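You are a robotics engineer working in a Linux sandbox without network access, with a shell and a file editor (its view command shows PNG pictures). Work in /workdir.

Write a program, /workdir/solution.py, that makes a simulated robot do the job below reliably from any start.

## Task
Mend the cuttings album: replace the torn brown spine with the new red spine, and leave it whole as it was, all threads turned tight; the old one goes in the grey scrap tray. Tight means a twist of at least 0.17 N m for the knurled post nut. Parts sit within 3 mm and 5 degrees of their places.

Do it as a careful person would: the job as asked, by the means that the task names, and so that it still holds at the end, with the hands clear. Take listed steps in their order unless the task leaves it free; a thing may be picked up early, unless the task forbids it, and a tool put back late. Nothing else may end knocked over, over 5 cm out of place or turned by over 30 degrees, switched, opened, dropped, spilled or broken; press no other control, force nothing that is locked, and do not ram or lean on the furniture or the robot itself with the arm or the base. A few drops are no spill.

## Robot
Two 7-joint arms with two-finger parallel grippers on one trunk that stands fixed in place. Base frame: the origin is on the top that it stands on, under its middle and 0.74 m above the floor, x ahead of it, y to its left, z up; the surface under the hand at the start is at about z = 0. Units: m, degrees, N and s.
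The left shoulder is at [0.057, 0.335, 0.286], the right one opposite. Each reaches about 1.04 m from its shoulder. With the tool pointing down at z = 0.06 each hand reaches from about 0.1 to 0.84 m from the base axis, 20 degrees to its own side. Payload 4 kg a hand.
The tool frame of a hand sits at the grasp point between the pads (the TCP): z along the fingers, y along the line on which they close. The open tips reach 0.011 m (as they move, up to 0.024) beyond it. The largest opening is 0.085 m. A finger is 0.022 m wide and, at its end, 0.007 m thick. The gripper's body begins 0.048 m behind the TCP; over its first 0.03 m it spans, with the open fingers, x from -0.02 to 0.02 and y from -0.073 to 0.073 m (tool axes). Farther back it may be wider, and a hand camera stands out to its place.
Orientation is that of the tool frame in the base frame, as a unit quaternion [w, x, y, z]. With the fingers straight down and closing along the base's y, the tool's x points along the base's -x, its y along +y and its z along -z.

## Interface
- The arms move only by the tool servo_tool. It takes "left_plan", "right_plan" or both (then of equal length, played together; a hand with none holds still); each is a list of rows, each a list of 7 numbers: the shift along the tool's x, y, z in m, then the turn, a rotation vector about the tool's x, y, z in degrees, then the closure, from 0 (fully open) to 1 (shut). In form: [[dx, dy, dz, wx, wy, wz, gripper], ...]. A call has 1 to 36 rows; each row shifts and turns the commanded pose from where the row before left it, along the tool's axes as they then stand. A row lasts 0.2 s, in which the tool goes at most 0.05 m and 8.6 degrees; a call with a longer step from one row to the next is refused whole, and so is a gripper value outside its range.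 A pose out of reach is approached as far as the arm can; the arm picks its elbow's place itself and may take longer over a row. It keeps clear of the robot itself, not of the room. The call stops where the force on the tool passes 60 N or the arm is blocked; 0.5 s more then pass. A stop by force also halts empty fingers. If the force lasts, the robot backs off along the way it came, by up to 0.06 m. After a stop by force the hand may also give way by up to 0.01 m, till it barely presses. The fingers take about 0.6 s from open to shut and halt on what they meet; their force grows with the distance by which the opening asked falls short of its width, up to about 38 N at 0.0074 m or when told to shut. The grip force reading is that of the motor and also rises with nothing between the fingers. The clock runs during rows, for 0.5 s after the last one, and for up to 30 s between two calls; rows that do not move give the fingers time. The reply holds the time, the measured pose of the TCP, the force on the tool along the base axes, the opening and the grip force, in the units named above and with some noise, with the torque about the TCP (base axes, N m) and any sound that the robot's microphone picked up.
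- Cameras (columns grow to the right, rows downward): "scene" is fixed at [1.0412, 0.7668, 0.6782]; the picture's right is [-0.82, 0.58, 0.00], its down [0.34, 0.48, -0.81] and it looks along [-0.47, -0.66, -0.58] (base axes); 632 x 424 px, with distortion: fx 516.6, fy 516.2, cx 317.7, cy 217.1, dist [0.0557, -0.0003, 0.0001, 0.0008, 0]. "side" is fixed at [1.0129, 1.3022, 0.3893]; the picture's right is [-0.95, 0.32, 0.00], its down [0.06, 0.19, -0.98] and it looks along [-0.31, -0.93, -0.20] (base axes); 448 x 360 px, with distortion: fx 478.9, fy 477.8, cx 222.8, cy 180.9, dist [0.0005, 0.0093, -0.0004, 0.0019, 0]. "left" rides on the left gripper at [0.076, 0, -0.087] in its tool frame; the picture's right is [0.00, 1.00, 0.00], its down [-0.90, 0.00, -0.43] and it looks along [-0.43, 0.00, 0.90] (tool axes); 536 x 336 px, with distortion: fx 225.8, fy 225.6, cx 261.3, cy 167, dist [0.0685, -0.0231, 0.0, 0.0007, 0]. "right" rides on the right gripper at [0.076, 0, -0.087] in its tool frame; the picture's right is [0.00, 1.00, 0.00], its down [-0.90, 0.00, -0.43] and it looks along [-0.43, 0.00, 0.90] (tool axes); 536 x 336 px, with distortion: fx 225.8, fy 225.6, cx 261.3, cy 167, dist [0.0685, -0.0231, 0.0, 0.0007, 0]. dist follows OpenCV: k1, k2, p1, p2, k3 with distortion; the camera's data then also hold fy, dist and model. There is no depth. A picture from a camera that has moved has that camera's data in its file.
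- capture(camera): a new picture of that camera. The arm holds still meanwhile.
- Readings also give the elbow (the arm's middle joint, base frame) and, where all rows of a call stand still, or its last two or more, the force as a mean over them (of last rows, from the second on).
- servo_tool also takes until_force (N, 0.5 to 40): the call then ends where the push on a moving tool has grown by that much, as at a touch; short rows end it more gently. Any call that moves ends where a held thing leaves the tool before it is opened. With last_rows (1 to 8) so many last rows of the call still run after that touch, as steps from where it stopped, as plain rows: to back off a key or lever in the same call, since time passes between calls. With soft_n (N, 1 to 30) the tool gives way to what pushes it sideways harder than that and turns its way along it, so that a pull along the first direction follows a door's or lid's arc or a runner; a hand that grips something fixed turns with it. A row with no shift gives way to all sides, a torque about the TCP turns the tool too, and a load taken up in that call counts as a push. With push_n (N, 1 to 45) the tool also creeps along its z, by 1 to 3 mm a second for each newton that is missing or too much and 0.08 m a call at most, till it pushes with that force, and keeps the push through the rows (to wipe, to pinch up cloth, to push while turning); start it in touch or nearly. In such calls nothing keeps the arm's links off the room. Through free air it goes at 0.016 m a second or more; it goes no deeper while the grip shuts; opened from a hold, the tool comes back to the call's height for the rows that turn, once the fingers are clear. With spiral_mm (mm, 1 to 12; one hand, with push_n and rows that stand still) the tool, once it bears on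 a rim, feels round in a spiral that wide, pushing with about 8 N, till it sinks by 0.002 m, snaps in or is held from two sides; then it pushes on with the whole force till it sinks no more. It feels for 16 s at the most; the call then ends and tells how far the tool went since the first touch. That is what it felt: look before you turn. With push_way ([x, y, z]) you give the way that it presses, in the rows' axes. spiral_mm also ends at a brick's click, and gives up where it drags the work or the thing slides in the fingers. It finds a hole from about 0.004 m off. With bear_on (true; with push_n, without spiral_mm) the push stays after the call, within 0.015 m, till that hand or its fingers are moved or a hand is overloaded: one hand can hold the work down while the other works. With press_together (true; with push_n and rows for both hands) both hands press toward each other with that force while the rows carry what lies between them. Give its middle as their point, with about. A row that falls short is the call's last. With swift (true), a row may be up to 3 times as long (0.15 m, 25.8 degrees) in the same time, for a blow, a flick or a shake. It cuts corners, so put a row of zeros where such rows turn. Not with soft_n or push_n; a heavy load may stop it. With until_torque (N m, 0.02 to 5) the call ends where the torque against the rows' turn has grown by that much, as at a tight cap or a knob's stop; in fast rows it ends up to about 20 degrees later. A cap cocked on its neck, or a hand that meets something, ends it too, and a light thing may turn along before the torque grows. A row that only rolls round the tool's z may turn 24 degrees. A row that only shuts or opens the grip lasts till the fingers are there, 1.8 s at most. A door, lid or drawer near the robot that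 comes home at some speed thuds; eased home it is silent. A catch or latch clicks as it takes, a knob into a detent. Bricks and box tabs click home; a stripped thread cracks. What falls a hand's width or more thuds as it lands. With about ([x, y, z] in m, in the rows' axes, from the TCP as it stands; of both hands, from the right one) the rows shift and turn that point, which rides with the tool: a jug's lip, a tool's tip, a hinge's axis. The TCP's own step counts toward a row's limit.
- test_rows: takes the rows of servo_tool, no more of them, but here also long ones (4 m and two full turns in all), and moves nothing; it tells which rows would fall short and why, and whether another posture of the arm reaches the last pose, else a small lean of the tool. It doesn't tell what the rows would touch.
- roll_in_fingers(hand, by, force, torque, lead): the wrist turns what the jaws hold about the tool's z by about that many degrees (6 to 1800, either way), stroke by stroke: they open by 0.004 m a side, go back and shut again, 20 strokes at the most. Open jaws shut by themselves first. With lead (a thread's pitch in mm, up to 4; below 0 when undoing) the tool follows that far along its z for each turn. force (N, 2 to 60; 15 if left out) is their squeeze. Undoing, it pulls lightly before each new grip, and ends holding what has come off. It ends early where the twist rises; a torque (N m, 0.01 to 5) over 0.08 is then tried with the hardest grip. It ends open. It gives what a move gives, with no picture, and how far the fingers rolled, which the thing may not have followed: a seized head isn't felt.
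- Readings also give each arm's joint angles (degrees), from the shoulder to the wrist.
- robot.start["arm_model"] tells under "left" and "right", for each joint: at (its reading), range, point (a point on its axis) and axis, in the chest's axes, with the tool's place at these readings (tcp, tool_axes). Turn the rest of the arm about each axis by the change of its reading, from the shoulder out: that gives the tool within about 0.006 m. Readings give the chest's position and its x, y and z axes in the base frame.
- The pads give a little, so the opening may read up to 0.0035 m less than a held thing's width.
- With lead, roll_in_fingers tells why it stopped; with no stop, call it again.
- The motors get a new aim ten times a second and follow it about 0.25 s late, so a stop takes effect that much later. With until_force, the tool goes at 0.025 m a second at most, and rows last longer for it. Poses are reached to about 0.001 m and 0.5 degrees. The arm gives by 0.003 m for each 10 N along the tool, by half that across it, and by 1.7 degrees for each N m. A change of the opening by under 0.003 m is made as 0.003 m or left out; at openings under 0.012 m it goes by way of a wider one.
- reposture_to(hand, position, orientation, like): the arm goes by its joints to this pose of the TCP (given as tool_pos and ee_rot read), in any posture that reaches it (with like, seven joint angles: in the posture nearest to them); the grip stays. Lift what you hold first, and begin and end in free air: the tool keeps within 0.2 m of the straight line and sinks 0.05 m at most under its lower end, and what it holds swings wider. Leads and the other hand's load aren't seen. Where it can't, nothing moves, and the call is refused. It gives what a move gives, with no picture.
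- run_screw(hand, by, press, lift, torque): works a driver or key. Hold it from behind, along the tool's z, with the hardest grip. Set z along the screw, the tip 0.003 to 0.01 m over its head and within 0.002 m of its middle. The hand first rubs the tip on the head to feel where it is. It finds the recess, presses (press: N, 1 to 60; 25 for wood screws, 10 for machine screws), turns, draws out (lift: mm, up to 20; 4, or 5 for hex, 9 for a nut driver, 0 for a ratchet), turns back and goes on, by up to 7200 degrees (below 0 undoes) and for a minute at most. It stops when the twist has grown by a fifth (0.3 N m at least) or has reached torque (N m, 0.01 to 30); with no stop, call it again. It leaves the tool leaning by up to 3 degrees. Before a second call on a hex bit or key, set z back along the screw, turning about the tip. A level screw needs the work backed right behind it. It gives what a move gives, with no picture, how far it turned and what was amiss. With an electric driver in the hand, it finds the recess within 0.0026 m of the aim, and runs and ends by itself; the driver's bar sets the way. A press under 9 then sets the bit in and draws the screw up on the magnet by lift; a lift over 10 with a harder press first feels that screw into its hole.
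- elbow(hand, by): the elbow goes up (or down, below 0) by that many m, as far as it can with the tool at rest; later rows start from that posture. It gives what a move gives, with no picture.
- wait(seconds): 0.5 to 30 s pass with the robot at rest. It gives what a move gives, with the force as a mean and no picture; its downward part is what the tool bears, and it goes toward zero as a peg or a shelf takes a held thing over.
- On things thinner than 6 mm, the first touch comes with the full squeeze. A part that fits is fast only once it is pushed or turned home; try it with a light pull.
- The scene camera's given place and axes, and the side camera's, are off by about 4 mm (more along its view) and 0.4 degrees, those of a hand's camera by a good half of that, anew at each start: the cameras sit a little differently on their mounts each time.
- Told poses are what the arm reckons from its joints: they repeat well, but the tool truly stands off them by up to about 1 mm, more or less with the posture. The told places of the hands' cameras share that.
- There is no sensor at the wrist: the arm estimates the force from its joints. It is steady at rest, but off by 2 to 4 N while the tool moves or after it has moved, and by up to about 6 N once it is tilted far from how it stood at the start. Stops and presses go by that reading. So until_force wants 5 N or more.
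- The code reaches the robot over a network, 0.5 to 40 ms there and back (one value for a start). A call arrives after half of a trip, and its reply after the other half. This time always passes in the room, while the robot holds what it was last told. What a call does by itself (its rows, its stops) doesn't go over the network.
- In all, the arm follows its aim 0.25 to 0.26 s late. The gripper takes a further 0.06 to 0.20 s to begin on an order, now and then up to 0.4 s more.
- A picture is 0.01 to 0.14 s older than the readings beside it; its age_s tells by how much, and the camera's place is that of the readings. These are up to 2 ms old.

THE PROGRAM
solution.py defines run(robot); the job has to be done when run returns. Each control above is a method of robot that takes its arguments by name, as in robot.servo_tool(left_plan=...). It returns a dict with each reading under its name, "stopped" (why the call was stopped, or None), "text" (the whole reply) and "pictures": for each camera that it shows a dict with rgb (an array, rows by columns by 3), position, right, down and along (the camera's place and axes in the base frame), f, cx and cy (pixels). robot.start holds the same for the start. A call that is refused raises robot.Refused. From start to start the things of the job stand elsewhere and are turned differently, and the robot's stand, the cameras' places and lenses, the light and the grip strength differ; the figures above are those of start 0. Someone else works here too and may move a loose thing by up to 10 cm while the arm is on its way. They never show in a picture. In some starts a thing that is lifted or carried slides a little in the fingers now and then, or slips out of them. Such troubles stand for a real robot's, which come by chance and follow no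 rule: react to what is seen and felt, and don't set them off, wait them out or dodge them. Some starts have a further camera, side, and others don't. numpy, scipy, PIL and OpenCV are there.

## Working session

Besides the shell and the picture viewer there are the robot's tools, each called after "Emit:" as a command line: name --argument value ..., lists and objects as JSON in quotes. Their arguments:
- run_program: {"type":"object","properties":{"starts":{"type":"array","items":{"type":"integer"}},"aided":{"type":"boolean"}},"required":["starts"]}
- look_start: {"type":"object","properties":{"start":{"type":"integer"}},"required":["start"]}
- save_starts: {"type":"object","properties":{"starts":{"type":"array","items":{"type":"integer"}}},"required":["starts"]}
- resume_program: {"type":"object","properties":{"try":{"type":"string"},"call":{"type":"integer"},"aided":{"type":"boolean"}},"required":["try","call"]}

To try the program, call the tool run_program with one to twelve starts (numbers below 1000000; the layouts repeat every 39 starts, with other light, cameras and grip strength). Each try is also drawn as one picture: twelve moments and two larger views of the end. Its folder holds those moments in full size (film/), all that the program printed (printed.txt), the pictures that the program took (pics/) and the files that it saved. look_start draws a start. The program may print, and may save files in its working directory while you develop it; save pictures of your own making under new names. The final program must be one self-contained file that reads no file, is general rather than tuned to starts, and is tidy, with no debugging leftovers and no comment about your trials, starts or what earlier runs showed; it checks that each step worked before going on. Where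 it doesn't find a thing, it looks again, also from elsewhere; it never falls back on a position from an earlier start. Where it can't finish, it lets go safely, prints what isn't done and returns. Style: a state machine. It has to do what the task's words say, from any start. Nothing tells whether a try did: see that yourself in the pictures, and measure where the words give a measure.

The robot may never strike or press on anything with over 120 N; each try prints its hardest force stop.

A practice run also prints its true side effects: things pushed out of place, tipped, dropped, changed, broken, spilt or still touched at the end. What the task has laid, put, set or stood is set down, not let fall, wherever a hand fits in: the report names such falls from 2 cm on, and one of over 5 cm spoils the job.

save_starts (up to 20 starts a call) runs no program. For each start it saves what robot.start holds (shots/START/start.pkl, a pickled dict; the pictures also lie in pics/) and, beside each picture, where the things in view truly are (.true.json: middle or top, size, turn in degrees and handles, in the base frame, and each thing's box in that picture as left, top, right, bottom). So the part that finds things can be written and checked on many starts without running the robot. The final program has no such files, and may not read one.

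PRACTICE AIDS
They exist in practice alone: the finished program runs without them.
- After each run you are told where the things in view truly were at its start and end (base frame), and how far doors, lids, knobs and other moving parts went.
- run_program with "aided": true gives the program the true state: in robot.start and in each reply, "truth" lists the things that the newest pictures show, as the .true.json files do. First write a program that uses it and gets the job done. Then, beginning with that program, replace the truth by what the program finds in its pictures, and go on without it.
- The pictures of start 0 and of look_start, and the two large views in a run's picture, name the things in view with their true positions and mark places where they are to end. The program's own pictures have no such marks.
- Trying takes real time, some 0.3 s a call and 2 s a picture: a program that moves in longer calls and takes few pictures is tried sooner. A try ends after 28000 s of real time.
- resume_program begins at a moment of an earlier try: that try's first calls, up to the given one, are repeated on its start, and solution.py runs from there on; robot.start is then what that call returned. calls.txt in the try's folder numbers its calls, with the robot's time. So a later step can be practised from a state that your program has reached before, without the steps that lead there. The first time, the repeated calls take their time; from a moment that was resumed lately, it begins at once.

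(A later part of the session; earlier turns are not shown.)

View /workdir/tmp/a.png

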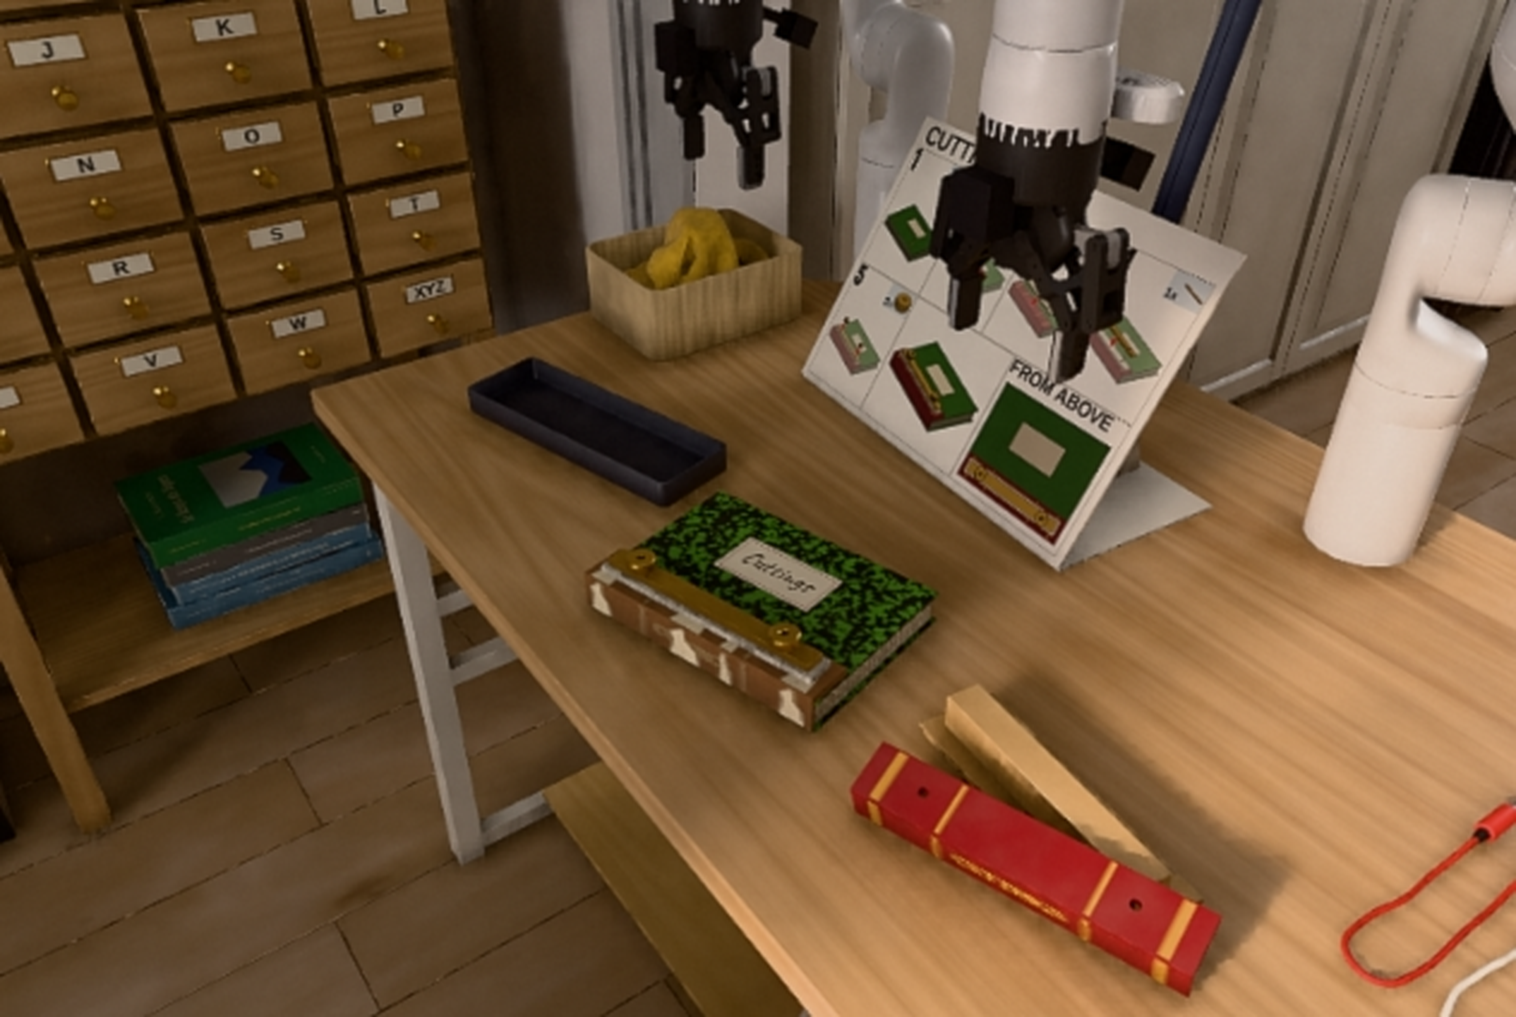

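View /workdir/tmp/b.png

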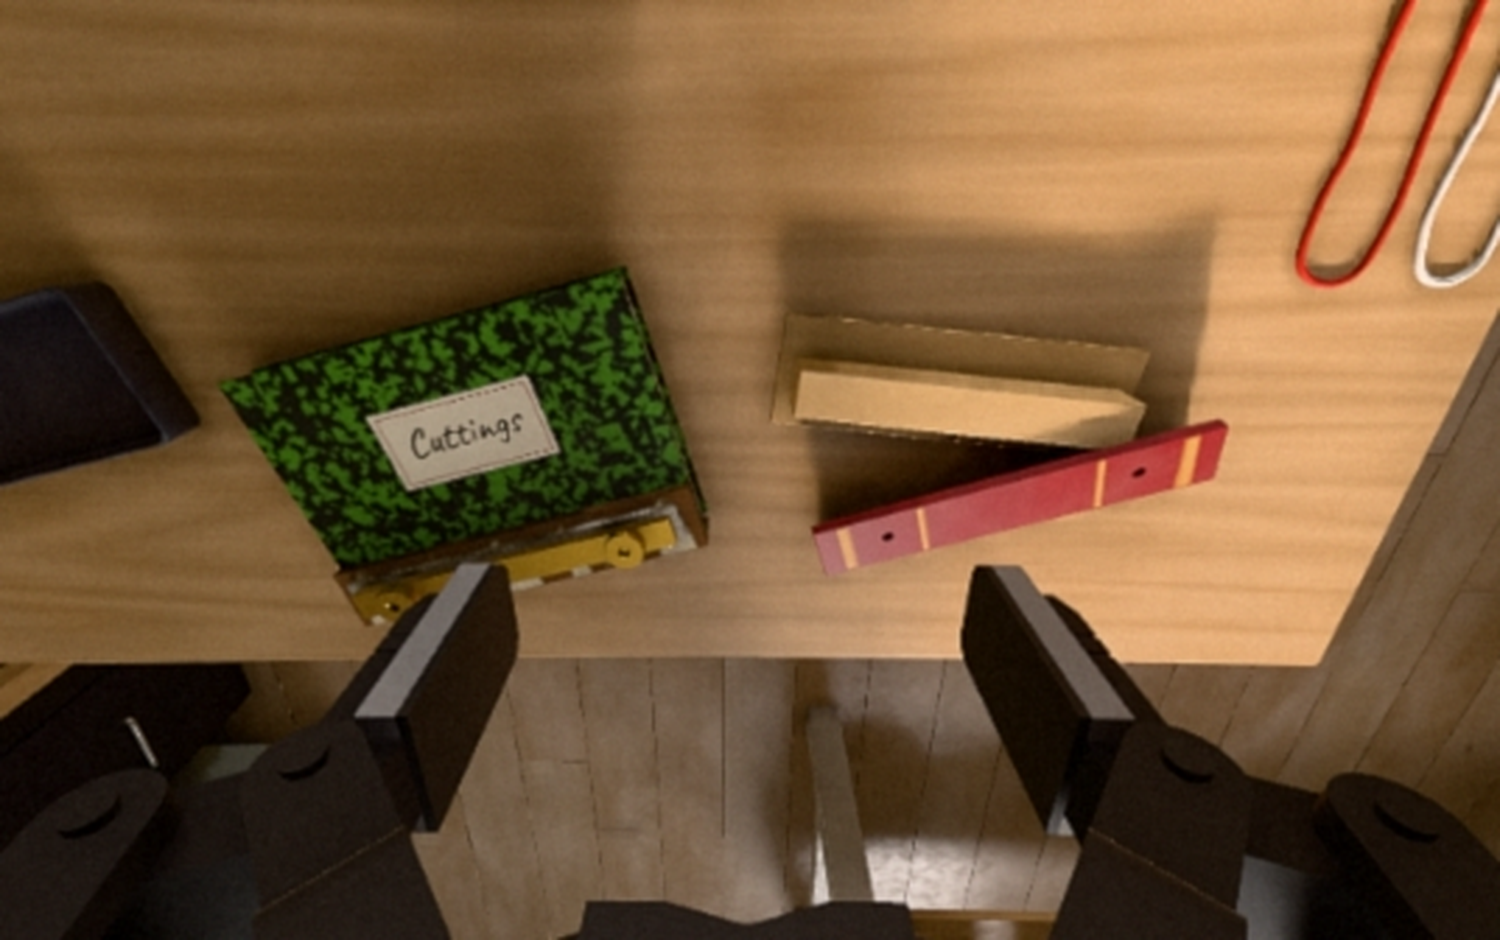

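View /workdir/tmp/c.png

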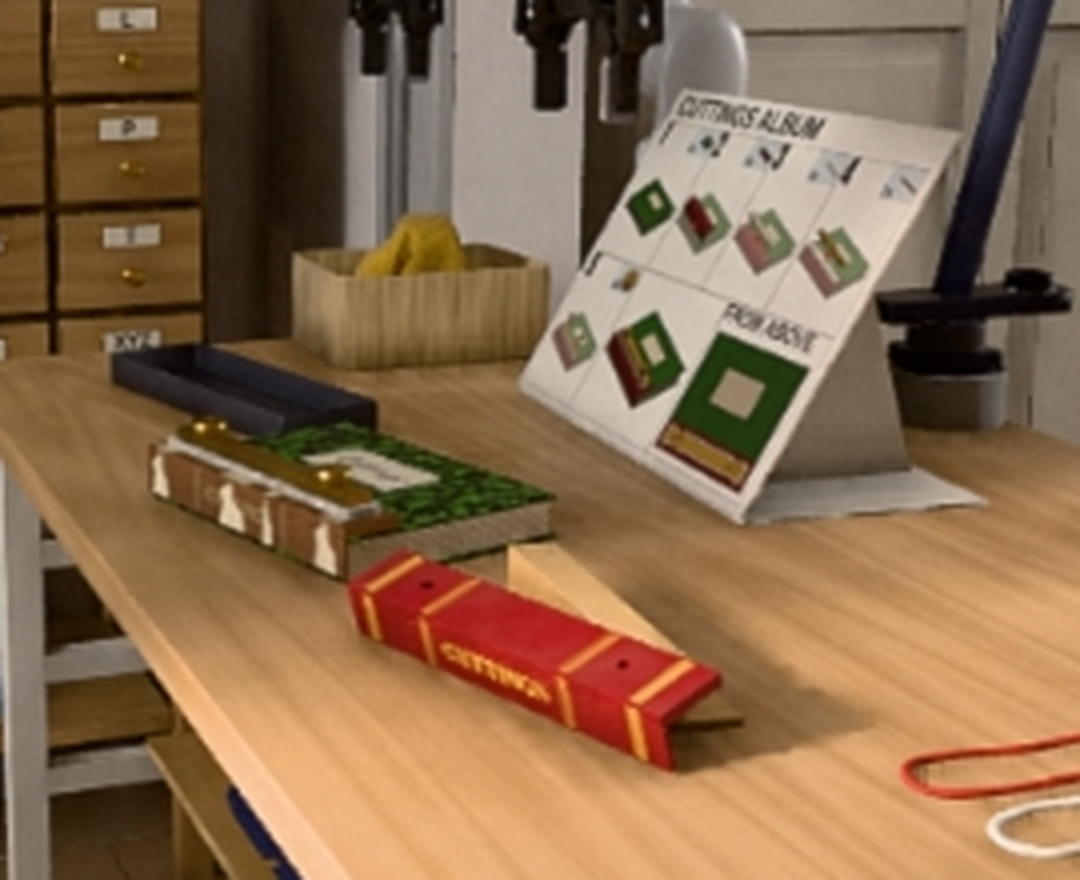

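```bash
cd /workdir; cat > tmp/mont.py <<'E'
import json
from PIL import Image, ImageDraw
def crop(s,cam,name,m=25,W=380,H=280):
    d=json.load(open(f'shots/{s}/pics/000_{cam}.true.json'))
    im=Image.open(f'shots/{s}/pics/000_{cam}.png').convert('RGB')
    t=[t for t in d['things'] if t['name']==name]
    if not t or 'box' not in t[0]: return Image.new('RGB',(W,H))
    b=t[0]['box']; cx=(b[0]+b[2])/2; cy=(b[1]+b[3])/2
    w=max(b[2]-b[0]+2*m,(b[3]-b[1]+2*m)*W/H); h=w*H/W
    c=im.crop((int(cx-w/2),int(cy-h/2),int(cx+w/2),int(cy+h/2))).resize((W,H),Image.LANCZOS)
    ImageDraw.Draw(c).text((3,3),f"{s} z{t[0]['centre'][2]} yaw{t[0]['yaw']} tilt{t[0]['tilt']} {t[0]['foot_top_z']}",fill='white')
    return c
for k,ss in enumerate([range(0,20),range(20,39)]):
    M=Image.new('RGB',(380*4,280*5))
    for i,s in enumerate(ss): M.paste(crop(s,'scene','new red spine'),((i%4)*380,(i//4)*280))
    M.save(f'tmp/m{k}.png')
E
python3 tmp/mont.py
python3 - <<'E'
import json
for s in range(39):
    d=json.load(open(f'/workdir/shots/{s}/pics/000_scene.true.json'))
    print(s,[ {k:v for k,v in t.items() if k not in('name','box','size')} for t in d['things'] if t['name'] in('new red spine','spine rest')])
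E
```

```text
0 [{'centre': [0.589, 0.431, 0.023], 'yaw': 108.0, 'tilt': 17, 'foot_top_z': [0.0, 0.045]}, {'centre': [0.527, 0.399, 0.018], 'yaw': 84.0, 'tilt': 0, 'foot_top_z': [0.0, 0.035]}]
1 [{'centre': [0.515, 0.344, 0.026], 'yaw': 105.0, 'tilt': 0, 'foot_top_z': [0.009, 0.043]}, {'centre': [0.514, 0.344, 0.018], 'yaw': 105.0, 'tilt': 0, 'foot_top_z': [0.0, 0.035]}]
2 [{'centre': [0.594, 0.467, 0.004], 'yaw': -89.0, 'tilt': 33, 'foot_top_z': [-0.022, 0.03]}, {'centre': [0.461, 0.407, 0.018], 'yaw': 78.0, 'tilt': 0, 'foot_top_z': [0.0, 0.035]}]
3 [{'centre': [0.415, 0.238, 0.007], 'yaw': -74.0, 'tilt': 26, 'foot_top_z': [-0.017, 0.032]}, {'centre': [0.491, 0.224, 0.018], 'yaw': 92.0, 'tilt': 0, 'foot_top_z': [0.0, 0.035]}]
4 [{'centre': [0.561, 0.444, 0.004], 'yaw': 99.0, 'tilt': 33, 'foot_top_z': [-0.022, 0.03]}, {'centre': [0.469, 0.439, 0.018], 'yaw': 85.0, 'tilt': 0, 'foot_top_z': [0.0, 0.035]}]
5 [{'centre': [0.539, 0.518, 0.024], 'yaw': 92.0, 'tilt': 8, 'foot_top_z': [0.0, 0.049]}, {'centre': [0.505, 0.5, 0.018], 'yaw': 76.0, 'tilt': 0, 'foot_top_z': [0.0, 0.035]}]
6 [{'centre': [0.519, 0.417, 0.026], 'yaw': 91.0, 'tilt': 0, 'foot_top_z': [0.009, 0.043]}, {'centre': [0.517, 0.417, 0.018], 'yaw': 91.0, 'tilt': 0, 'foot_top_z': [0.0, 0.035]}]
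7 [{'centre': [0.565, 0.337, 0.022], 'yaw': 75.0, 'tilt': 4, 'foot_top_z': [0.0, 0.045]}, {'centre': [0.504, 0.307, 0.018], 'yaw': 100.0, 'tilt': 0, 'foot_top_z': [0.0, 0.035]}]
8 [{'centre': [0.516, 0.309, 0.026], 'yaw': 93.0, 'tilt': 0, 'foot_top_z': [0.009, 0.043]}, {'centre': [0.514, 0.309, 0.018], 'yaw': 93.0, 'tilt': 0, 'foot_top_z': [0.0, 0.035]}]
9 [{'centre': [0.571, 0.484, 0.004], 'yaw': -60.0, 'tilt': 33, 'foot_top_z': [-0.022, 0.03]}, {'centre': [0.525, 0.398, 0.018], 'yaw': 120.0, 'tilt': 0, 'foot_top_z': [0.0, 0.035]}]
10 [{'centre': [0.518, 0.448, 0.024], 'yaw': 99.0, 'tilt': 10, 'foot_top_z': [0.0, 0.049]}, {'centre': [0.49, 0.432, 0.018], 'yaw': 89.0, 'tilt': 0, 'foot_top_z': [0.0, 0.035]}]
11 [{'centre': [0.57, 0.321, 0.004], 'yaw': -72.0, 'tilt': 33, 'foot_top_z': [-0.022, 0.03]}, {'centre': [0.471, 0.311, 0.018], 'yaw': 89.0, 'tilt': 0, 'foot_top_z': [0.0, 0.035]}]
12 [{'centre': [0.481, 0.432, 0.026], 'yaw': 106.0, 'tilt': 0, 'foot_top_z': [0.009, 0.043]}, {'centre': [0.479, 0.431, 0.018], 'yaw': 106.0, 'tilt': 0, 'foot_top_z': [0.0, 0.035]}]
13 [{'centre': [0.506, 0.388, 0.025], 'yaw': -156.0, 'tilt': 4, 'foot_top_z': [0.0, 0.051]}, {'centre': [0.517, 0.31, 0.018], 'yaw': 84.0, 'tilt': 0, 'foot_top_z': [0.0, 0.035]}]
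14 [{'centre': [0.565, 0.263, 0.007], 'yaw': -97.0, 'tilt': 40, 'foot_top_z': [-0.02, 0.034]}, {'centre': [0.509, 0.197, 0.018], 'yaw': 85.0, 'tilt': 0, 'foot_top_z': [0.0, 0.035]}]
15 [{'centre': [0.568, 0.315, 0.023], 'yaw': 59.0, 'tilt': 6, 'foot_top_z': [0.0, 0.047]}, {'centre': [0.524, 0.32, 0.018], 'yaw': 80.0, 'tilt': 0, 'foot_top_z': [0.0, 0.035]}]
16 [{'centre': [0.576, 0.419, 0.004], 'yaw': 81.0, 'tilt': 33, 'foot_top_z': [-0.022, 0.03]}, {'centre': [0.487, 0.426, 0.018], 'yaw': 90.0, 'tilt': 0, 'foot_top_z': [0.0, 0.035]}]
17 [{'centre': [0.606, 0.401, 0.004], 'yaw': -72.0, 'tilt': 33, 'foot_top_z': [-0.022, 0.03]}, {'centre': [0.485, 0.313, 0.018], 'yaw': 93.0, 'tilt': 0, 'foot_top_z': [0.0, 0.035]}]
18 [{'centre': [0.577, 0.204, 0.004], 'yaw': 101.0, 'tilt': 33, 'foot_top_z': [-0.022, 0.03]}, {'centre': [0.464, 0.208, 0.018], 'yaw': 97.0, 'tilt': 0, 'foot_top_z': [0.0, 0.035]}]
19 [{'centre': [0.42, 0.493, 0.026], 'yaw': 91.0, 'tilt': 0, 'foot_top_z': [0.009, 0.043]}, {'centre': [0.418, 0.493, 0.018], 'yaw': 91.0, 'tilt': 0, 'foot_top_z': [0.0, 0.035]}]
20 [{'centre': [0.504, 0.305, 0.026], 'yaw': 72.0, 'tilt': 0, 'foot_top_z': [0.009, 0.043]}, {'centre': [0.502, 0.306, 0.018], 'yaw': 72.0, 'tilt': 0, 'foot_top_z': [0.0, 0.035]}]
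21 [{'centre': [0.507, 0.339, 0.026], 'yaw': -87.0, 'tilt': 6, 'foot_top_z': [0.005, 0.047]}, {'centre': [0.517, 0.295, 0.018], 'yaw': 85.0, 'tilt': 0, 'foot_top_z': [0.0, 0.035]}]
22 [{'centre': [-0.046, 0.223, 0.023], 'yaw': -172.0, 'tilt': 18, 'foot_top_z': [0.0, 0.046]}, {'centre': [0.034, 0.174, 0.018], 'yaw': 168.0, 'tilt': 0, 'foot_top_z': [0.0, 0.035]}]
23 [{'centre': [0.479, 0.249, 0.007], 'yaw': 104.0, 'tilt': 40, 'foot_top_z': [-0.02, 0.034]}, {'centre': [0.52, 0.238, 0.018], 'yaw': 104.0, 'tilt': 0, 'foot_top_z': [0.0, 0.035]}]
24 [{'centre': [0.474, 0.449, 0.026], 'yaw': 89.0, 'tilt': 0, 'foot_top_z': [0.009, 0.043]}, {'centre': [0.473, 0.449, 0.018], 'yaw': 89.0, 'tilt': 0, 'foot_top_z': [0.0, 0.035]}]
25 [{'centre': [0.009, 0.143, 0.026], 'yaw': 160.0, 'tilt': 0, 'foot_top_z': [0.009, 0.043]}, {'centre': [0.009, 0.142, 0.018], 'yaw': 160.0, 'tilt': 0, 'foot_top_z': [0.0, 0.035]}]
26 [{'centre': [0.549, 0.492, 0.023], 'yaw': 99.0, 'tilt': 17, 'foot_top_z': [0.0, 0.045]}, {'centre': [0.479, 0.451, 0.018], 'yaw': 69.0, 'tilt': 0, 'foot_top_z': [0.0, 0.035]}]
27 [{'centre': [0.501, 0.44, 0.026], 'yaw': 122.0, 'tilt': 0, 'foot_top_z': [0.009, 0.043]}, {'centre': [0.5, 0.439, 0.018], 'yaw': 122.0, 'tilt': 0, 'foot_top_z': [0.0, 0.035]}]
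28 [{'centre': [0.483, 0.416, 0.026], 'yaw': 84.0, 'tilt': 0, 'foot_top_z': [0.009, 0.043]}, {'centre': [0.47, 0.42, 0.018], 'yaw': 83.0, 'tilt': 0, 'foot_top_z': [0.0, 0.035]}]
29 [{'centre': [0.535, 0.311, 0.004], 'yaw': 74.0, 'tilt': 33, 'foot_top_z': [-0.022, 0.03]}, {'centre': [0.414, 0.318, 0.018], 'yaw': 98.0, 'tilt': 0, 'foot_top_z': [0.0, 0.035]}]
30 [{'centre': [0.566, 0.226, 0.023], 'yaw': 48.0, 'tilt': 6, 'foot_top_z': [0.0, 0.046]}, {'centre': [0.516, 0.223, 0.018], 'yaw': 67.0, 'tilt': 0, 'foot_top_z': [0.0, 0.035]}]
31 [{'centre': [0.562, 0.261, 0.007], 'yaw': -84.0, 'tilt': 40, 'foot_top_z': [-0.02, 0.034]}, {'centre': [0.515, 0.245, 0.018], 'yaw': 95.0, 'tilt': 0, 'foot_top_z': [0.0, 0.035]}]
32 [{'centre': [0.506, 0.313, 0.026], 'yaw': 97.0, 'tilt': 0, 'foot_top_z': [0.009, 0.043]}, {'centre': [0.504, 0.313, 0.018], 'yaw': 97.0, 'tilt': 0, 'foot_top_z': [0.0, 0.035]}]
33 [{'centre': [0.534, 0.411, 0.007], 'yaw': -90.0, 'tilt': 40, 'foot_top_z': [-0.02, 0.034]}, {'centre': [0.479, 0.326, 0.018], 'yaw': 85.0, 'tilt': 0, 'foot_top_z': [0.0, 0.035]}]
34 [{'centre': [0.611, 0.335, 0.007], 'yaw': -88.0, 'tilt': 40, 'foot_top_z': [-0.02, 0.034]}, {'centre': [0.511, 0.347, 0.018], 'yaw': 68.0, 'tilt': 0, 'foot_top_z': [0.0, 0.035]}]
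35 [{'centre': [0.529, 0.378, 0.026], 'yaw': -96.0, 'tilt': 6, 'foot_top_z': [0.005, 0.047]}]
36 [{'centre': [0.433, 0.348, 0.022], 'yaw': -99.0, 'tilt': 15, 'foot_top_z': [0.0, 0.044]}, {'centre': [0.46, 0.347, 0.018], 'yaw': 79.0, 'tilt': 0, 'foot_top_z': [0.0, 0.035]}]
37 [{'centre': [0.524, 0.293, 0.026], 'yaw': 103.0, 'tilt': 0, 'foot_top_z': [0.009, 0.043]}, {'centre': [0.522, 0.293, 0.018], 'yaw': 103.0, 'tilt': 0, 'foot_top_z': [0.0, 0.035]}]
38 [{'centre': [0.508, 0.256, 0.026], 'yaw': 101.0, 'tilt': 0, 'foot_top_z': [0.009, 0.043]}, {'centre': [0.506, 0.256, 0.018], 'yaw': 101.0, 'tilt': 0, 'foot_top_z': [0.0, 0.035]}]
```

View /workdir/tmp/m0.png

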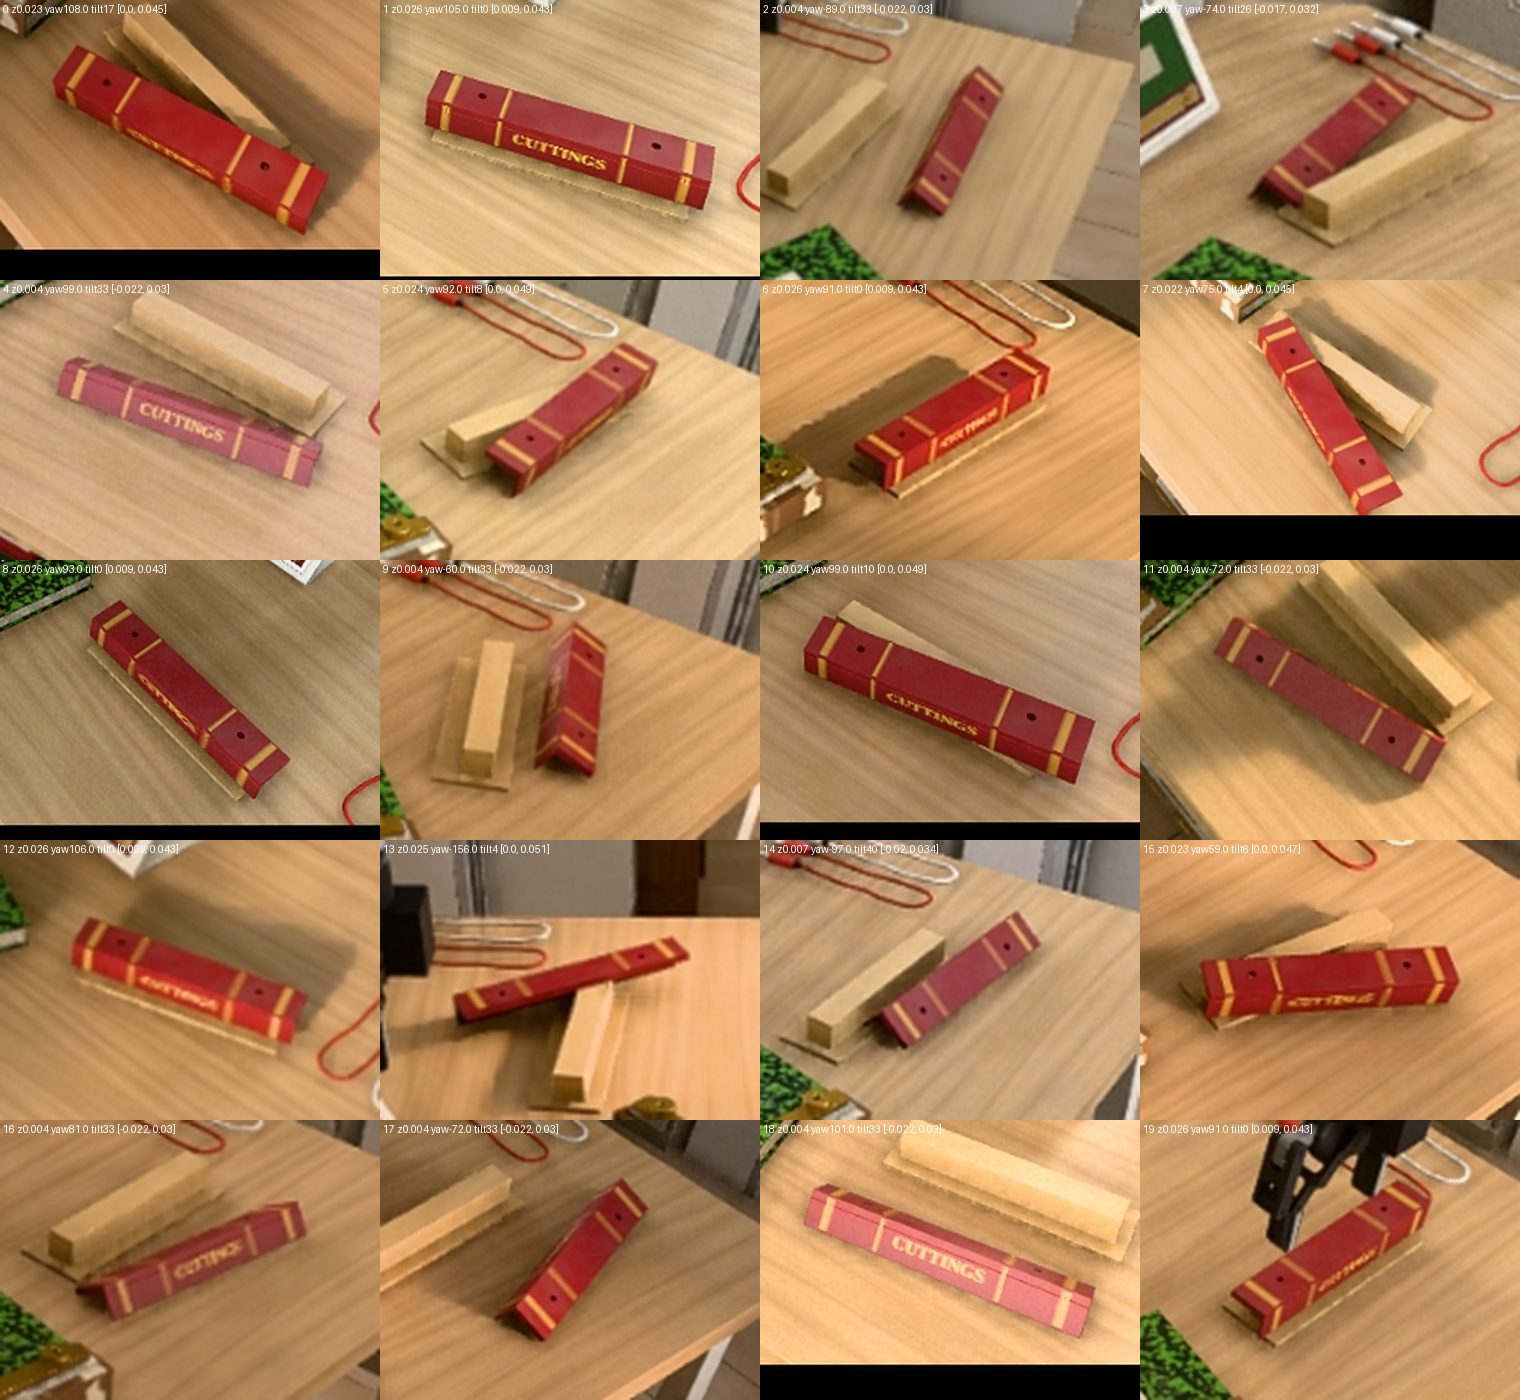

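View /workdir/tmp/m1.png

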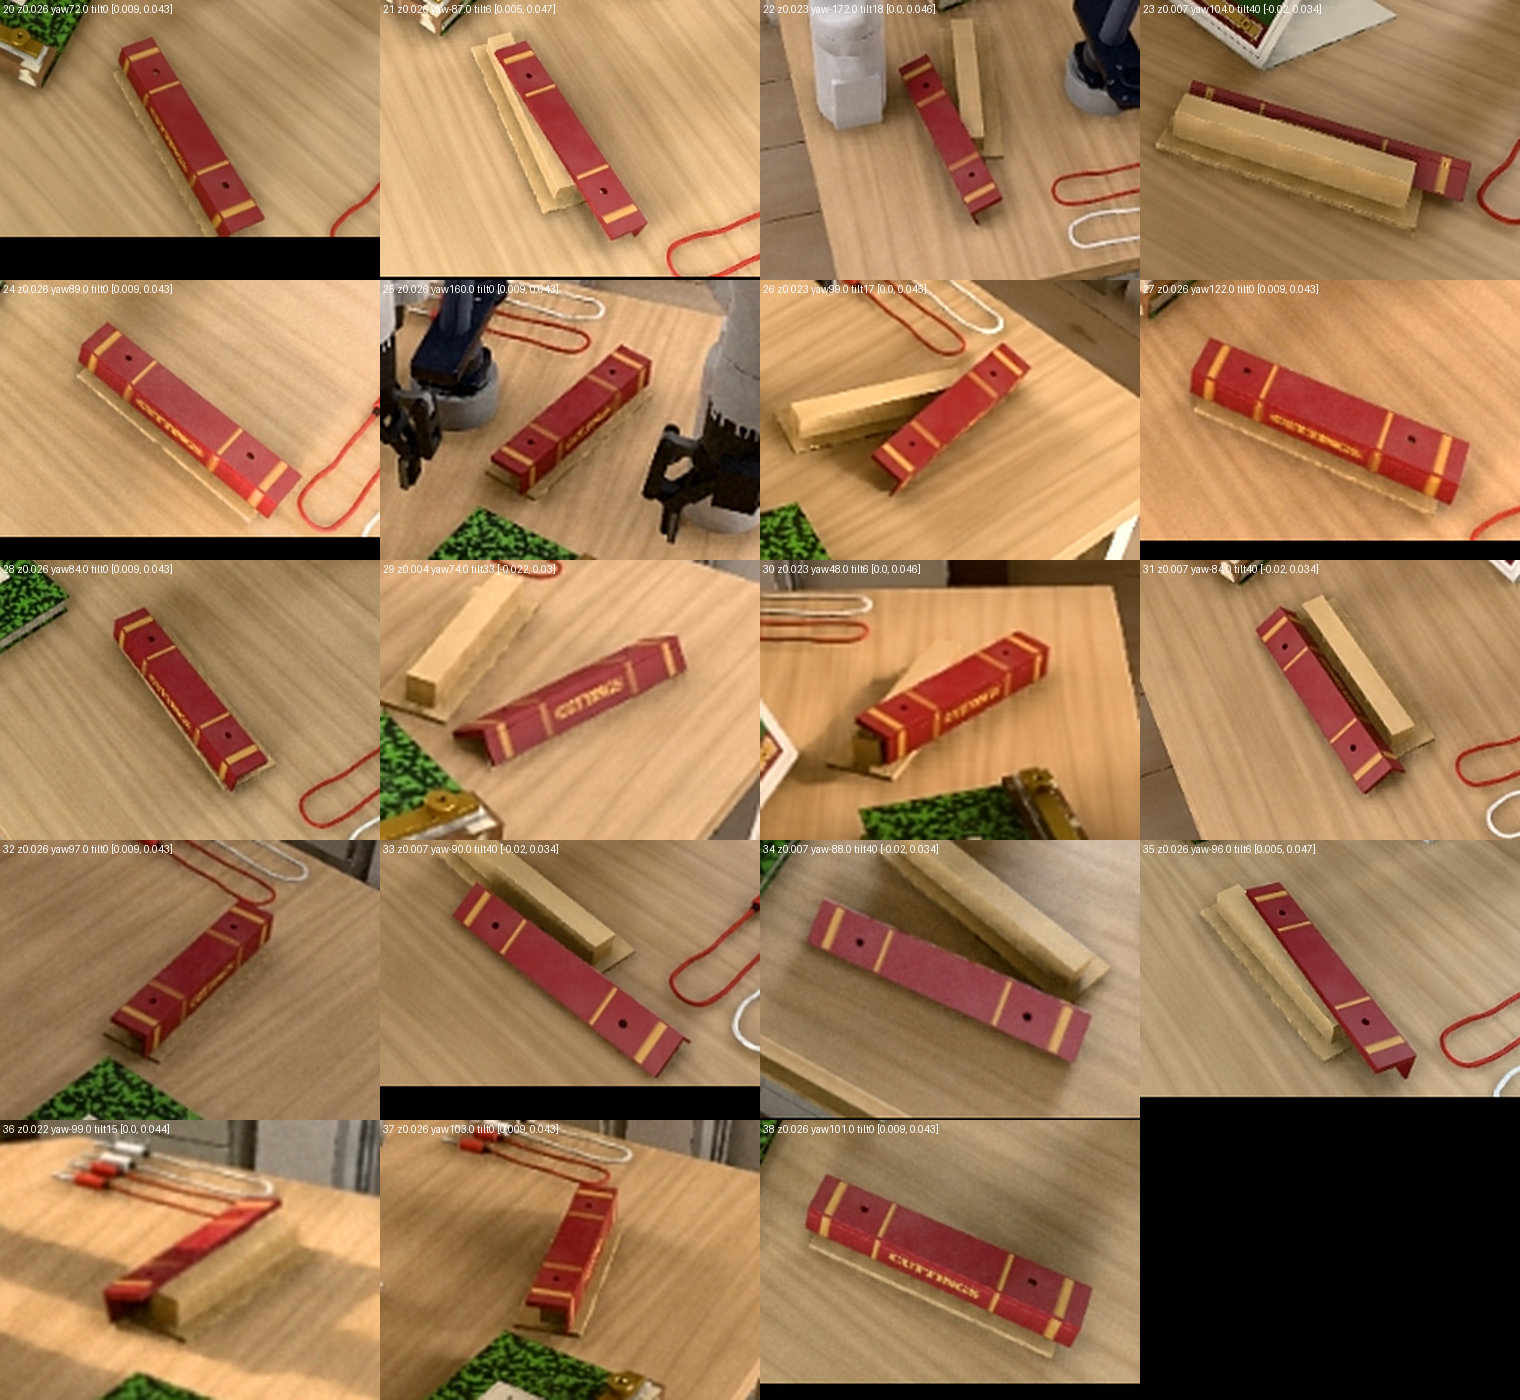

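```bash
cd /workdir; cat > tmp/mont2.py <<'E'
import sys
from PIL import Image, ImageDraw
def mont(ss,cam,out,cols=3,k=1.0):
    ims=[Image.open(f'shots/{s}/pics/000_{cam}.png').convert('RGB') for s in ss]
    W,H=ims[0].size; W=int(W*k);H=int(H*k)
    M=Image.new('RGB',(W*cols,H*((len(ss)+cols-1)//cols)))
    for i,(s,im) in enumerate(zip(ss,ims)):
        im=im.resize((W,H),Image.LANCZOS); ImageDraw.Draw(im).text((3,3),str(s),fill='yellow')
        M.paste(im,((i%cols)*W,(i//cols)*H))
    M.save(out)
mont([22,25,13,30,36,2,3,19,23],'scene','tmp/a.png',3,0.9)
mont([22,25,13,30,36,2,3,19,23],'left','tmp/b.png')
E
python3 tmp/mont2.py; python3 - <<'E'
import pickle,numpy as np
for s in range(39):
    d=pickle.load(open(f'/workdir/shots/{s}/start.pkl','rb'))
    p=d['pictures']
    print(s,d['left_tool_pos'],d['left_ee_rot'],d['right_tool_pos'],d['right_ee_rot'],p['scene']['position'],p['scene']['rgb'].shape,p['scene']['f'],p['left']['f'],p['left']['rgb'].shape,list(p), d['chest position'])
E
```

```text
0 [0.4761, 0.2626, 0.2995] [0.0, 0.0, 1.0, 0.0] [0.4385, -0.1392, 0.2959] [0.0, 0.0, 1.0, 0.0] [1.0412 0.7668 0.6782] (424, 632, 3) 516.6 225.8 (336, 536, 3) ['scene', 'right', 'left', 'side'] [-0.0001, -0.0001, 0.2858]
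1 [0.434, 0.1509, 0.3274] [0.0, 0.001, 1.0, 0.0] [0.4967, -0.2209, 0.2547] [0.0, -0.002, 1.0, 0.0] [1.1911 0.5704 0.6693] (424, 632, 3) 568.6 225.8 (336, 536, 3) ['scene', 'right', 'left', 'side'] [-0.0, 0.0, 0.2857]
2 [0.4894, 0.2364, 0.3033] [0.0, 0.0, 1.0, 0.0] [0.4992, -0.3352, 0.2444] [0.001, 0.0, 1.0, 0.0] [ 0.8198 -0.5454  0.8309] (424, 632, 3) 442.4 225.8 (336, 536, 3) ['scene', 'right', 'left', 'side'] [-0.0002, 0.0, 0.2859]
3 [0.3656, 0.0891, 0.3335] [0.0, -0.001, 1.0, 0.0] [0.4209, -0.3442, 0.2914] [0.0, 0.0, 1.0, 0.0] [ 1.225  -0.6894  0.712 ] (424, 632, 3) 540.1 225.8 (336, 536, 3) ['scene', 'right', 'left', 'side'] [0.0001, -0.0001, 0.2857]
4 [0.4701, 0.2722, 0.2912] [0.0, 0.0, 1.0, 0.0] [0.4282, -0.1689, 0.3153] [0.002, -0.001, 1.0, -0.001] [1.4125 0.7758 0.9032] (424, 632, 3) 568.6 225.8 (336, 536, 3) ['scene', 'right', 'left', 'side'] [-0.0, -0.0, 0.2857]
5 [0.5236, 0.3444, 0.2813] [0.0, 0.0, 1.0, 0.0] [0.456, -0.0593, 0.2607] [0.0, -0.001, 1.0, 0.0] [ 1.0262 -0.4119  0.7388] (424, 632, 3) 500.6 225.8 (336, 536, 3) ['scene', 'right', 'left', 'side'] [-0.0001, -0.0, 0.2857]
6 [0.4007, 0.2256, 0.2842] [0.0, 0.0, 1.0, 0.0] [0.4418, -0.1277, 0.2668] [0.0, 0.001, 1.0, 0.0] [ 1.2864 -0.5803  0.9944] (424, 632, 3) 568.6 225.8 (336, 536, 3) ['scene', 'right', 'left', 'side'] [-0.0001, -0.0, 0.2855]
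7 [0.4342, 0.1489, 0.289] [-0.001, -0.001, 1.0, -0.001] [0.4882, -0.239, 0.2785] [0.001, 0.0, 1.0, 0.0] [0.9839 0.5749 0.7856] (424, 632, 3) 492.7 225.8 (336, 536, 3) ['scene', 'right', 'left', 'side'] [0.0, -0.0001, 0.2857]
8 [0.4342, 0.1501, 0.2485] [0.0, 0.0, 1.0, 0.0] [0.4679, -0.2775, 0.2824] [0.001, 0.001, 1.0, 0.0] [0.9393 0.5828 0.8008] (424, 632, 3) 496.7 225.8 (336, 536, 3) ['scene', 'right', 'left', 'side'] [0.0, -0.0001, 0.2858]
9 [0.4182, 0.1913, 0.3182] [0.0, 0.0, 1.0, 0.0] [0.4369, -0.143, 0.331] [0.0, 0.0, 1.0, 0.0] [ 1.0832 -0.5134  0.6859] (424, 632, 3) 525.8 225.8 (336, 536, 3) ['scene', 'right', 'left', 'side'] [-0.0001, -0.0, 0.2858]
10 [0.3773, 0.2636, 0.3151] [0.0, 0.0, 1.0, 0.0] [0.4399, -0.1329, 0.2662] [0.0, 0.0, 1.0, 0.0] [1.1144 0.6615 0.7031] (424, 632, 3) 562.0 225.8 (336, 536, 3) ['scene', 'right', 'left', 'side'] [-0.0, -0.0001, 0.2857]
11 [0.4896, 0.2361, 0.2914] [0.001, -0.001, 1.0, 0.0] [0.485, -0.2452, 0.3197] [0.0, 0.0, 1.0, 0.0] [1.0876 0.6552 1.1686] (424, 632, 3) 568.6 225.8 (336, 536, 3) ['scene', 'right', 'left', 'side'] [0.0, 0.0, 0.2856]
12 [0.4603, 0.2901, 0.3065] [0.001, 0.0, 1.0, 0.0] [0.5288, -0.2302, 0.2506] [0.0, 0.0, 1.0, 0.0] [1.5074 1.049  1.2653] (424, 632, 3) 568.6 225.8 (336, 536, 3) ['scene', 'right', 'left', 'side'] [0.0001, 0.0001, 0.2859]
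13 [0.4974, 0.2198, 0.2814] [0.0, -0.001, 1.0, 0.0] [0.4234, -0.1789, 0.2649] [0.0, 0.0, 1.0, 0.0] [ 0.6026 -0.8112  0.6805] (424, 632, 3) 452.5 225.8 (336, 536, 3) ['scene', 'right', 'left', 'side'] [-0.0, 0.0, 0.2857]
14 [0.5402, 0.0584, 0.327] [0.0, -0.003, 1.0, 0.0] [0.438, -0.4485, 0.3539] [0.0, 0.0, 1.0, 0.0] [ 1.1023 -1.0138  0.9084] (424, 632, 3) 568.6 225.8 (336, 536, 3) ['scene', 'right', 'left', 'side'] [0.0, 0.0, 0.2858]
15 [0.4412, 0.1298, 0.2523] [0.0, 0.0, 1.0, 0.0] [0.478, -0.2585, 0.3018] [0.0, -0.001, 1.0, 0.0] [ 1.0201 -0.4295  0.8645] (424, 632, 3) 506.0 225.8 (336, 536, 3) ['scene', 'right', 'left', 'side'] [-0.0001, 0.0, 0.2856]
16 [0.4222, 0.1828, 0.2973] [0.0, 0.001, 1.0, 0.0] [0.4283, -0.1685, 0.2966] [0.0, 0.0, 1.0, 0.0] [ 1.323  -0.695   0.9208] (424, 632, 3) 568.6 225.8 (336, 536, 3) ['scene', 'right', 'left', 'side'] [0.0001, 0.0, 0.2856]
17 [0.4378, 0.14, 0.3533] [0.0, 0.0, 1.0, 0.0] [0.4203, -0.1881, 0.3524] [0.002, -0.001, 1.0, 0.001] [ 1.1248 -0.4085  0.8369] (424, 632, 3) 510.4 225.8 (336, 536, 3) ['scene', 'right', 'left', 'side'] [0.0, 0.0001, 0.2858]
18 [0.3761, 0.0241, 0.2727] [0.001, -0.001, 1.0, 0.0] [0.4586, -0.292, 0.3012] [0.0, -0.001, 1.0, 0.0] [1.1792 0.4307 0.6702] (424, 632, 3) 568.6 225.8 (336, 536, 3) ['scene', 'right', 'left', 'side'] [-0.0001, -0.0002, 0.2856]
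19 [0.5147, 0.3135, 0.2542] [0.0, 0.0, 1.0, 0.0] [0.374, -0.0392, 0.3305] [0.0, 0.0, 1.0, 0.0] [ 0.925  -0.3172  0.8836] (424, 632, 3) 520.4 225.8 (336, 536, 3) ['scene', 'right', 'left', 'side'] [0.0001, -0.0002, 0.2857]
20 [0.4475, 0.1045, 0.2575] [0.001, 0.001, 1.0, 0.0] [0.4253, -0.1755, 0.2584] [0.0, 0.0, 1.0, 0.0] [0.9503 0.451  0.9015] (424, 632, 3) 532.5 225.8 (336, 536, 3) ['scene', 'right', 'left', 'side'] [-0.0002, -0.0001, 0.2858]
21 [0.4997, 0.2131, 0.2962] [0.0, -0.001, 1.0, 0.0] [0.4923, -0.2313, 0.2597] [0.001, 0.0, 1.0, 0.0] [0.8363 0.646  0.826 ] (424, 632, 3) 486.6 225.8 (336, 536, 3) ['scene', 'right', 'left', 'side'] [0.0, 0.0001, 0.2859]
22 [0.5197, 0.4647, 0.2541] [0.001, 0.001, 1.0, 0.0] [0.3761, 0.0126, 0.2572] [0.0, 0.0, 1.0, -0.001] [-0.9425  0.4961  1.3125] (424, 632, 3) 568.6 225.8 (336, 536, 3) ['scene', 'right', 'left', 'side'] [-0.0001, -0.0, 0.2858]
23 [0.4556, 0.0617, 0.2802] [0.0, 0.0, 1.0, 0.0] [0.4568, -0.2953, 0.3284] [0.001, 0.0, 1.0, 0.001] [1.2279 0.5089 0.6494] (424, 632, 3) 537.4 225.8 (336, 536, 3) ['scene', 'right', 'left', 'side'] [-0.0, -0.0001, 0.2857]
24 [0.4849, 0.2454, 0.2779] [0.0, 0.0, 1.0, 0.0] [0.4483, -0.1022, 0.2743] [0.0, 0.0, 1.0, 0.0] [1.0129 0.592  0.9033] (424, 632, 3) 568.6 225.8 (336, 536, 3) ['scene', 'right', 'left', 'side'] [-0.0001, 0.0, 0.2857]
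25 [0.3965, 0.3718, 0.2906] [0.0, 0.0, 1.0, 0.001] [0.3739, 0.0419, 0.2536] [0.0, 0.0, 1.0, 0.0] [1.234  0.4328 1.1328] (424, 632, 3) 568.6 225.8 (336, 536, 3) ['scene', 'right', 'left', 'side'] [-0.0001, -0.0001, 0.2858]
26 [0.521, 0.3496, 0.2947] [0.001, 0.0, 1.0, 0.001] [0.4252, -0.174, 0.2874] [0.001, 0.003, 1.0, 0.0] [ 1.2549 -0.4685  1.1566] (424, 632, 3) 568.6 225.8 (336, 536, 3) ['scene', 'right', 'left', 'side'] [-0.0, -0.0001, 0.2855]
27 [0.4137, 0.1995, 0.2856] [0.0, -0.001, 1.0, 0.0] [0.4245, -0.177, 0.3493] [0.001, 0.0, 1.0, 0.001] [0.9263 0.7725 0.7845] (424, 632, 3) 496.3 225.8 (336, 536, 3) ['scene', 'right', 'left', 'side'] [-0.0001, 0.0001, 0.2857]
28 [0.4053, 0.218, 0.3203] [0.0, -0.001, 1.0, 0.0] [0.4481, -0.1035, 0.2922] [0.0, 0.0, 1.0, 0.0] [1.07   0.8876 1.0792] (424, 632, 3) 568.6 225.8 (336, 536, 3) ['scene', 'right', 'left', 'side'] [-0.0, 0.0, 0.2861]
29 [0.4367, 0.1458, 0.3475] [0.001, -0.001, 1.0, 0.0] [0.4717, -0.27, 0.3296] [0.0, 0.0, 1.0, 0.0] [ 0.9461 -0.6658  0.7417] (424, 632, 3) 481.8 225.8 (336, 536, 3) ['scene', 'right', 'left', 'side'] [-0.0001, -0.0001, 0.2859]
30 [0.444, 0.1219, 0.261] [0.0, -0.002, 1.0, 0.0] [0.454, -0.2993, 0.3469] [0.0, 0.001, 1.0, -0.001] [ 0.5913 -0.876   0.6777] (424, 632, 3) 437.2 225.8 (336, 536, 3) ['scene', 'right', 'left', 'side'] [0.0001, -0.0001, 0.2859]
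31 [0.4495, 0.0975, 0.309] [0.0, -0.001, 1.0, 0.0] [0.4531, -0.3005, 0.3031] [0.0, 0.0, 1.0, 0.0] [0.9159 0.8423 1.0435] (424, 632, 3) 568.6 225.8 (336, 536, 3) ['scene', 'right', 'left', 'side'] [0.0, -0.0001, 0.2859]
32 [0.4191, 0.1892, 0.3445] [0.002, -0.001, 1.0, 0.0] [0.4761, -0.2619, 0.3439] [0.0, 0.0, 1.0, 0.001] [ 1.059  -0.4659  0.8443] (424, 632, 3) 496.4 225.8 (336, 536, 3) ['scene', 'right', 'left', 'side'] [-0.0001, 0.0001, 0.2858]
33 [0.428, 0.1681, 0.3454] [0.0, -0.001, 1.0, 0.0] [0.4712, -0.2714, 0.2559] [0.002, 0.0, 1.0, 0.001] [1.0604 0.7041 0.6785] (424, 632, 3) 513.8 225.8 (336, 536, 3) ['scene', 'right', 'left', 'side'] [-0.0001, -0.0001, 0.2859]
34 [0.4448, 0.1167, 0.3156] [0.0, -0.001, 1.0, 0.0] [0.5004, -0.2122, 0.2978] [0.001, -0.001, 1.0, 0.0] [1.1953 0.3591 0.8007] (424, 632, 3) 531.7 225.8 (336, 536, 3) ['scene', 'right', 'left', 'side'] [-0.0001, -0.0002, 0.286]
35 [0.3687, 0.0749, 0.3435] [0.0, -0.001, 1.0, 0.0] [0.4678, -0.2777, 0.3347] [0.001, -0.001, 1.0, 0.0] [0.9114 0.7544 0.6637] (424, 632, 3) 465.8 225.8 (336, 536, 3) ['scene', 'right', 'left', 'side'] [-0.0, 0.0001, 0.2858]
36 [0.4414, 0.1283, 0.3385] [0.0, 0.0, 1.0, 0.0] [0.4771, -0.2607, 0.353] [0.001, 0.0, 1.0, 0.0] [ 0.9346 -0.7709  0.6422] (424, 632, 3) 472.6 225.8 (336, 536, 3) ['scene', 'right', 'left', 'side'] [-0.0, 0.0001, 0.2857]
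37 [0.4493, 0.0957, 0.25] [0.0, 0.0, 1.0, 0.0] [0.4594, -0.2905, 0.248] [0.002, 0.001, 1.0, 0.0] [ 0.986  -0.7026  0.6983] (424, 632, 3) 464.2 225.8 (336, 536, 3) ['scene', 'right', 'left', 'side'] [-0.0, 0.0001, 0.2857]
38 [0.4536, 0.0741, 0.3418] [0.0, 0.0, 1.0, -0.001] [0.4498, -0.3059, 0.2585] [0.001, -0.001, 1.0, -0.001] [1.0558 0.3891 0.844 ] (424, 632, 3) 568.6 225.8 (336, 536, 3) ['scene', 'right', 'left', 'side'] [0.0001, -0.0001, 0.2858]
```

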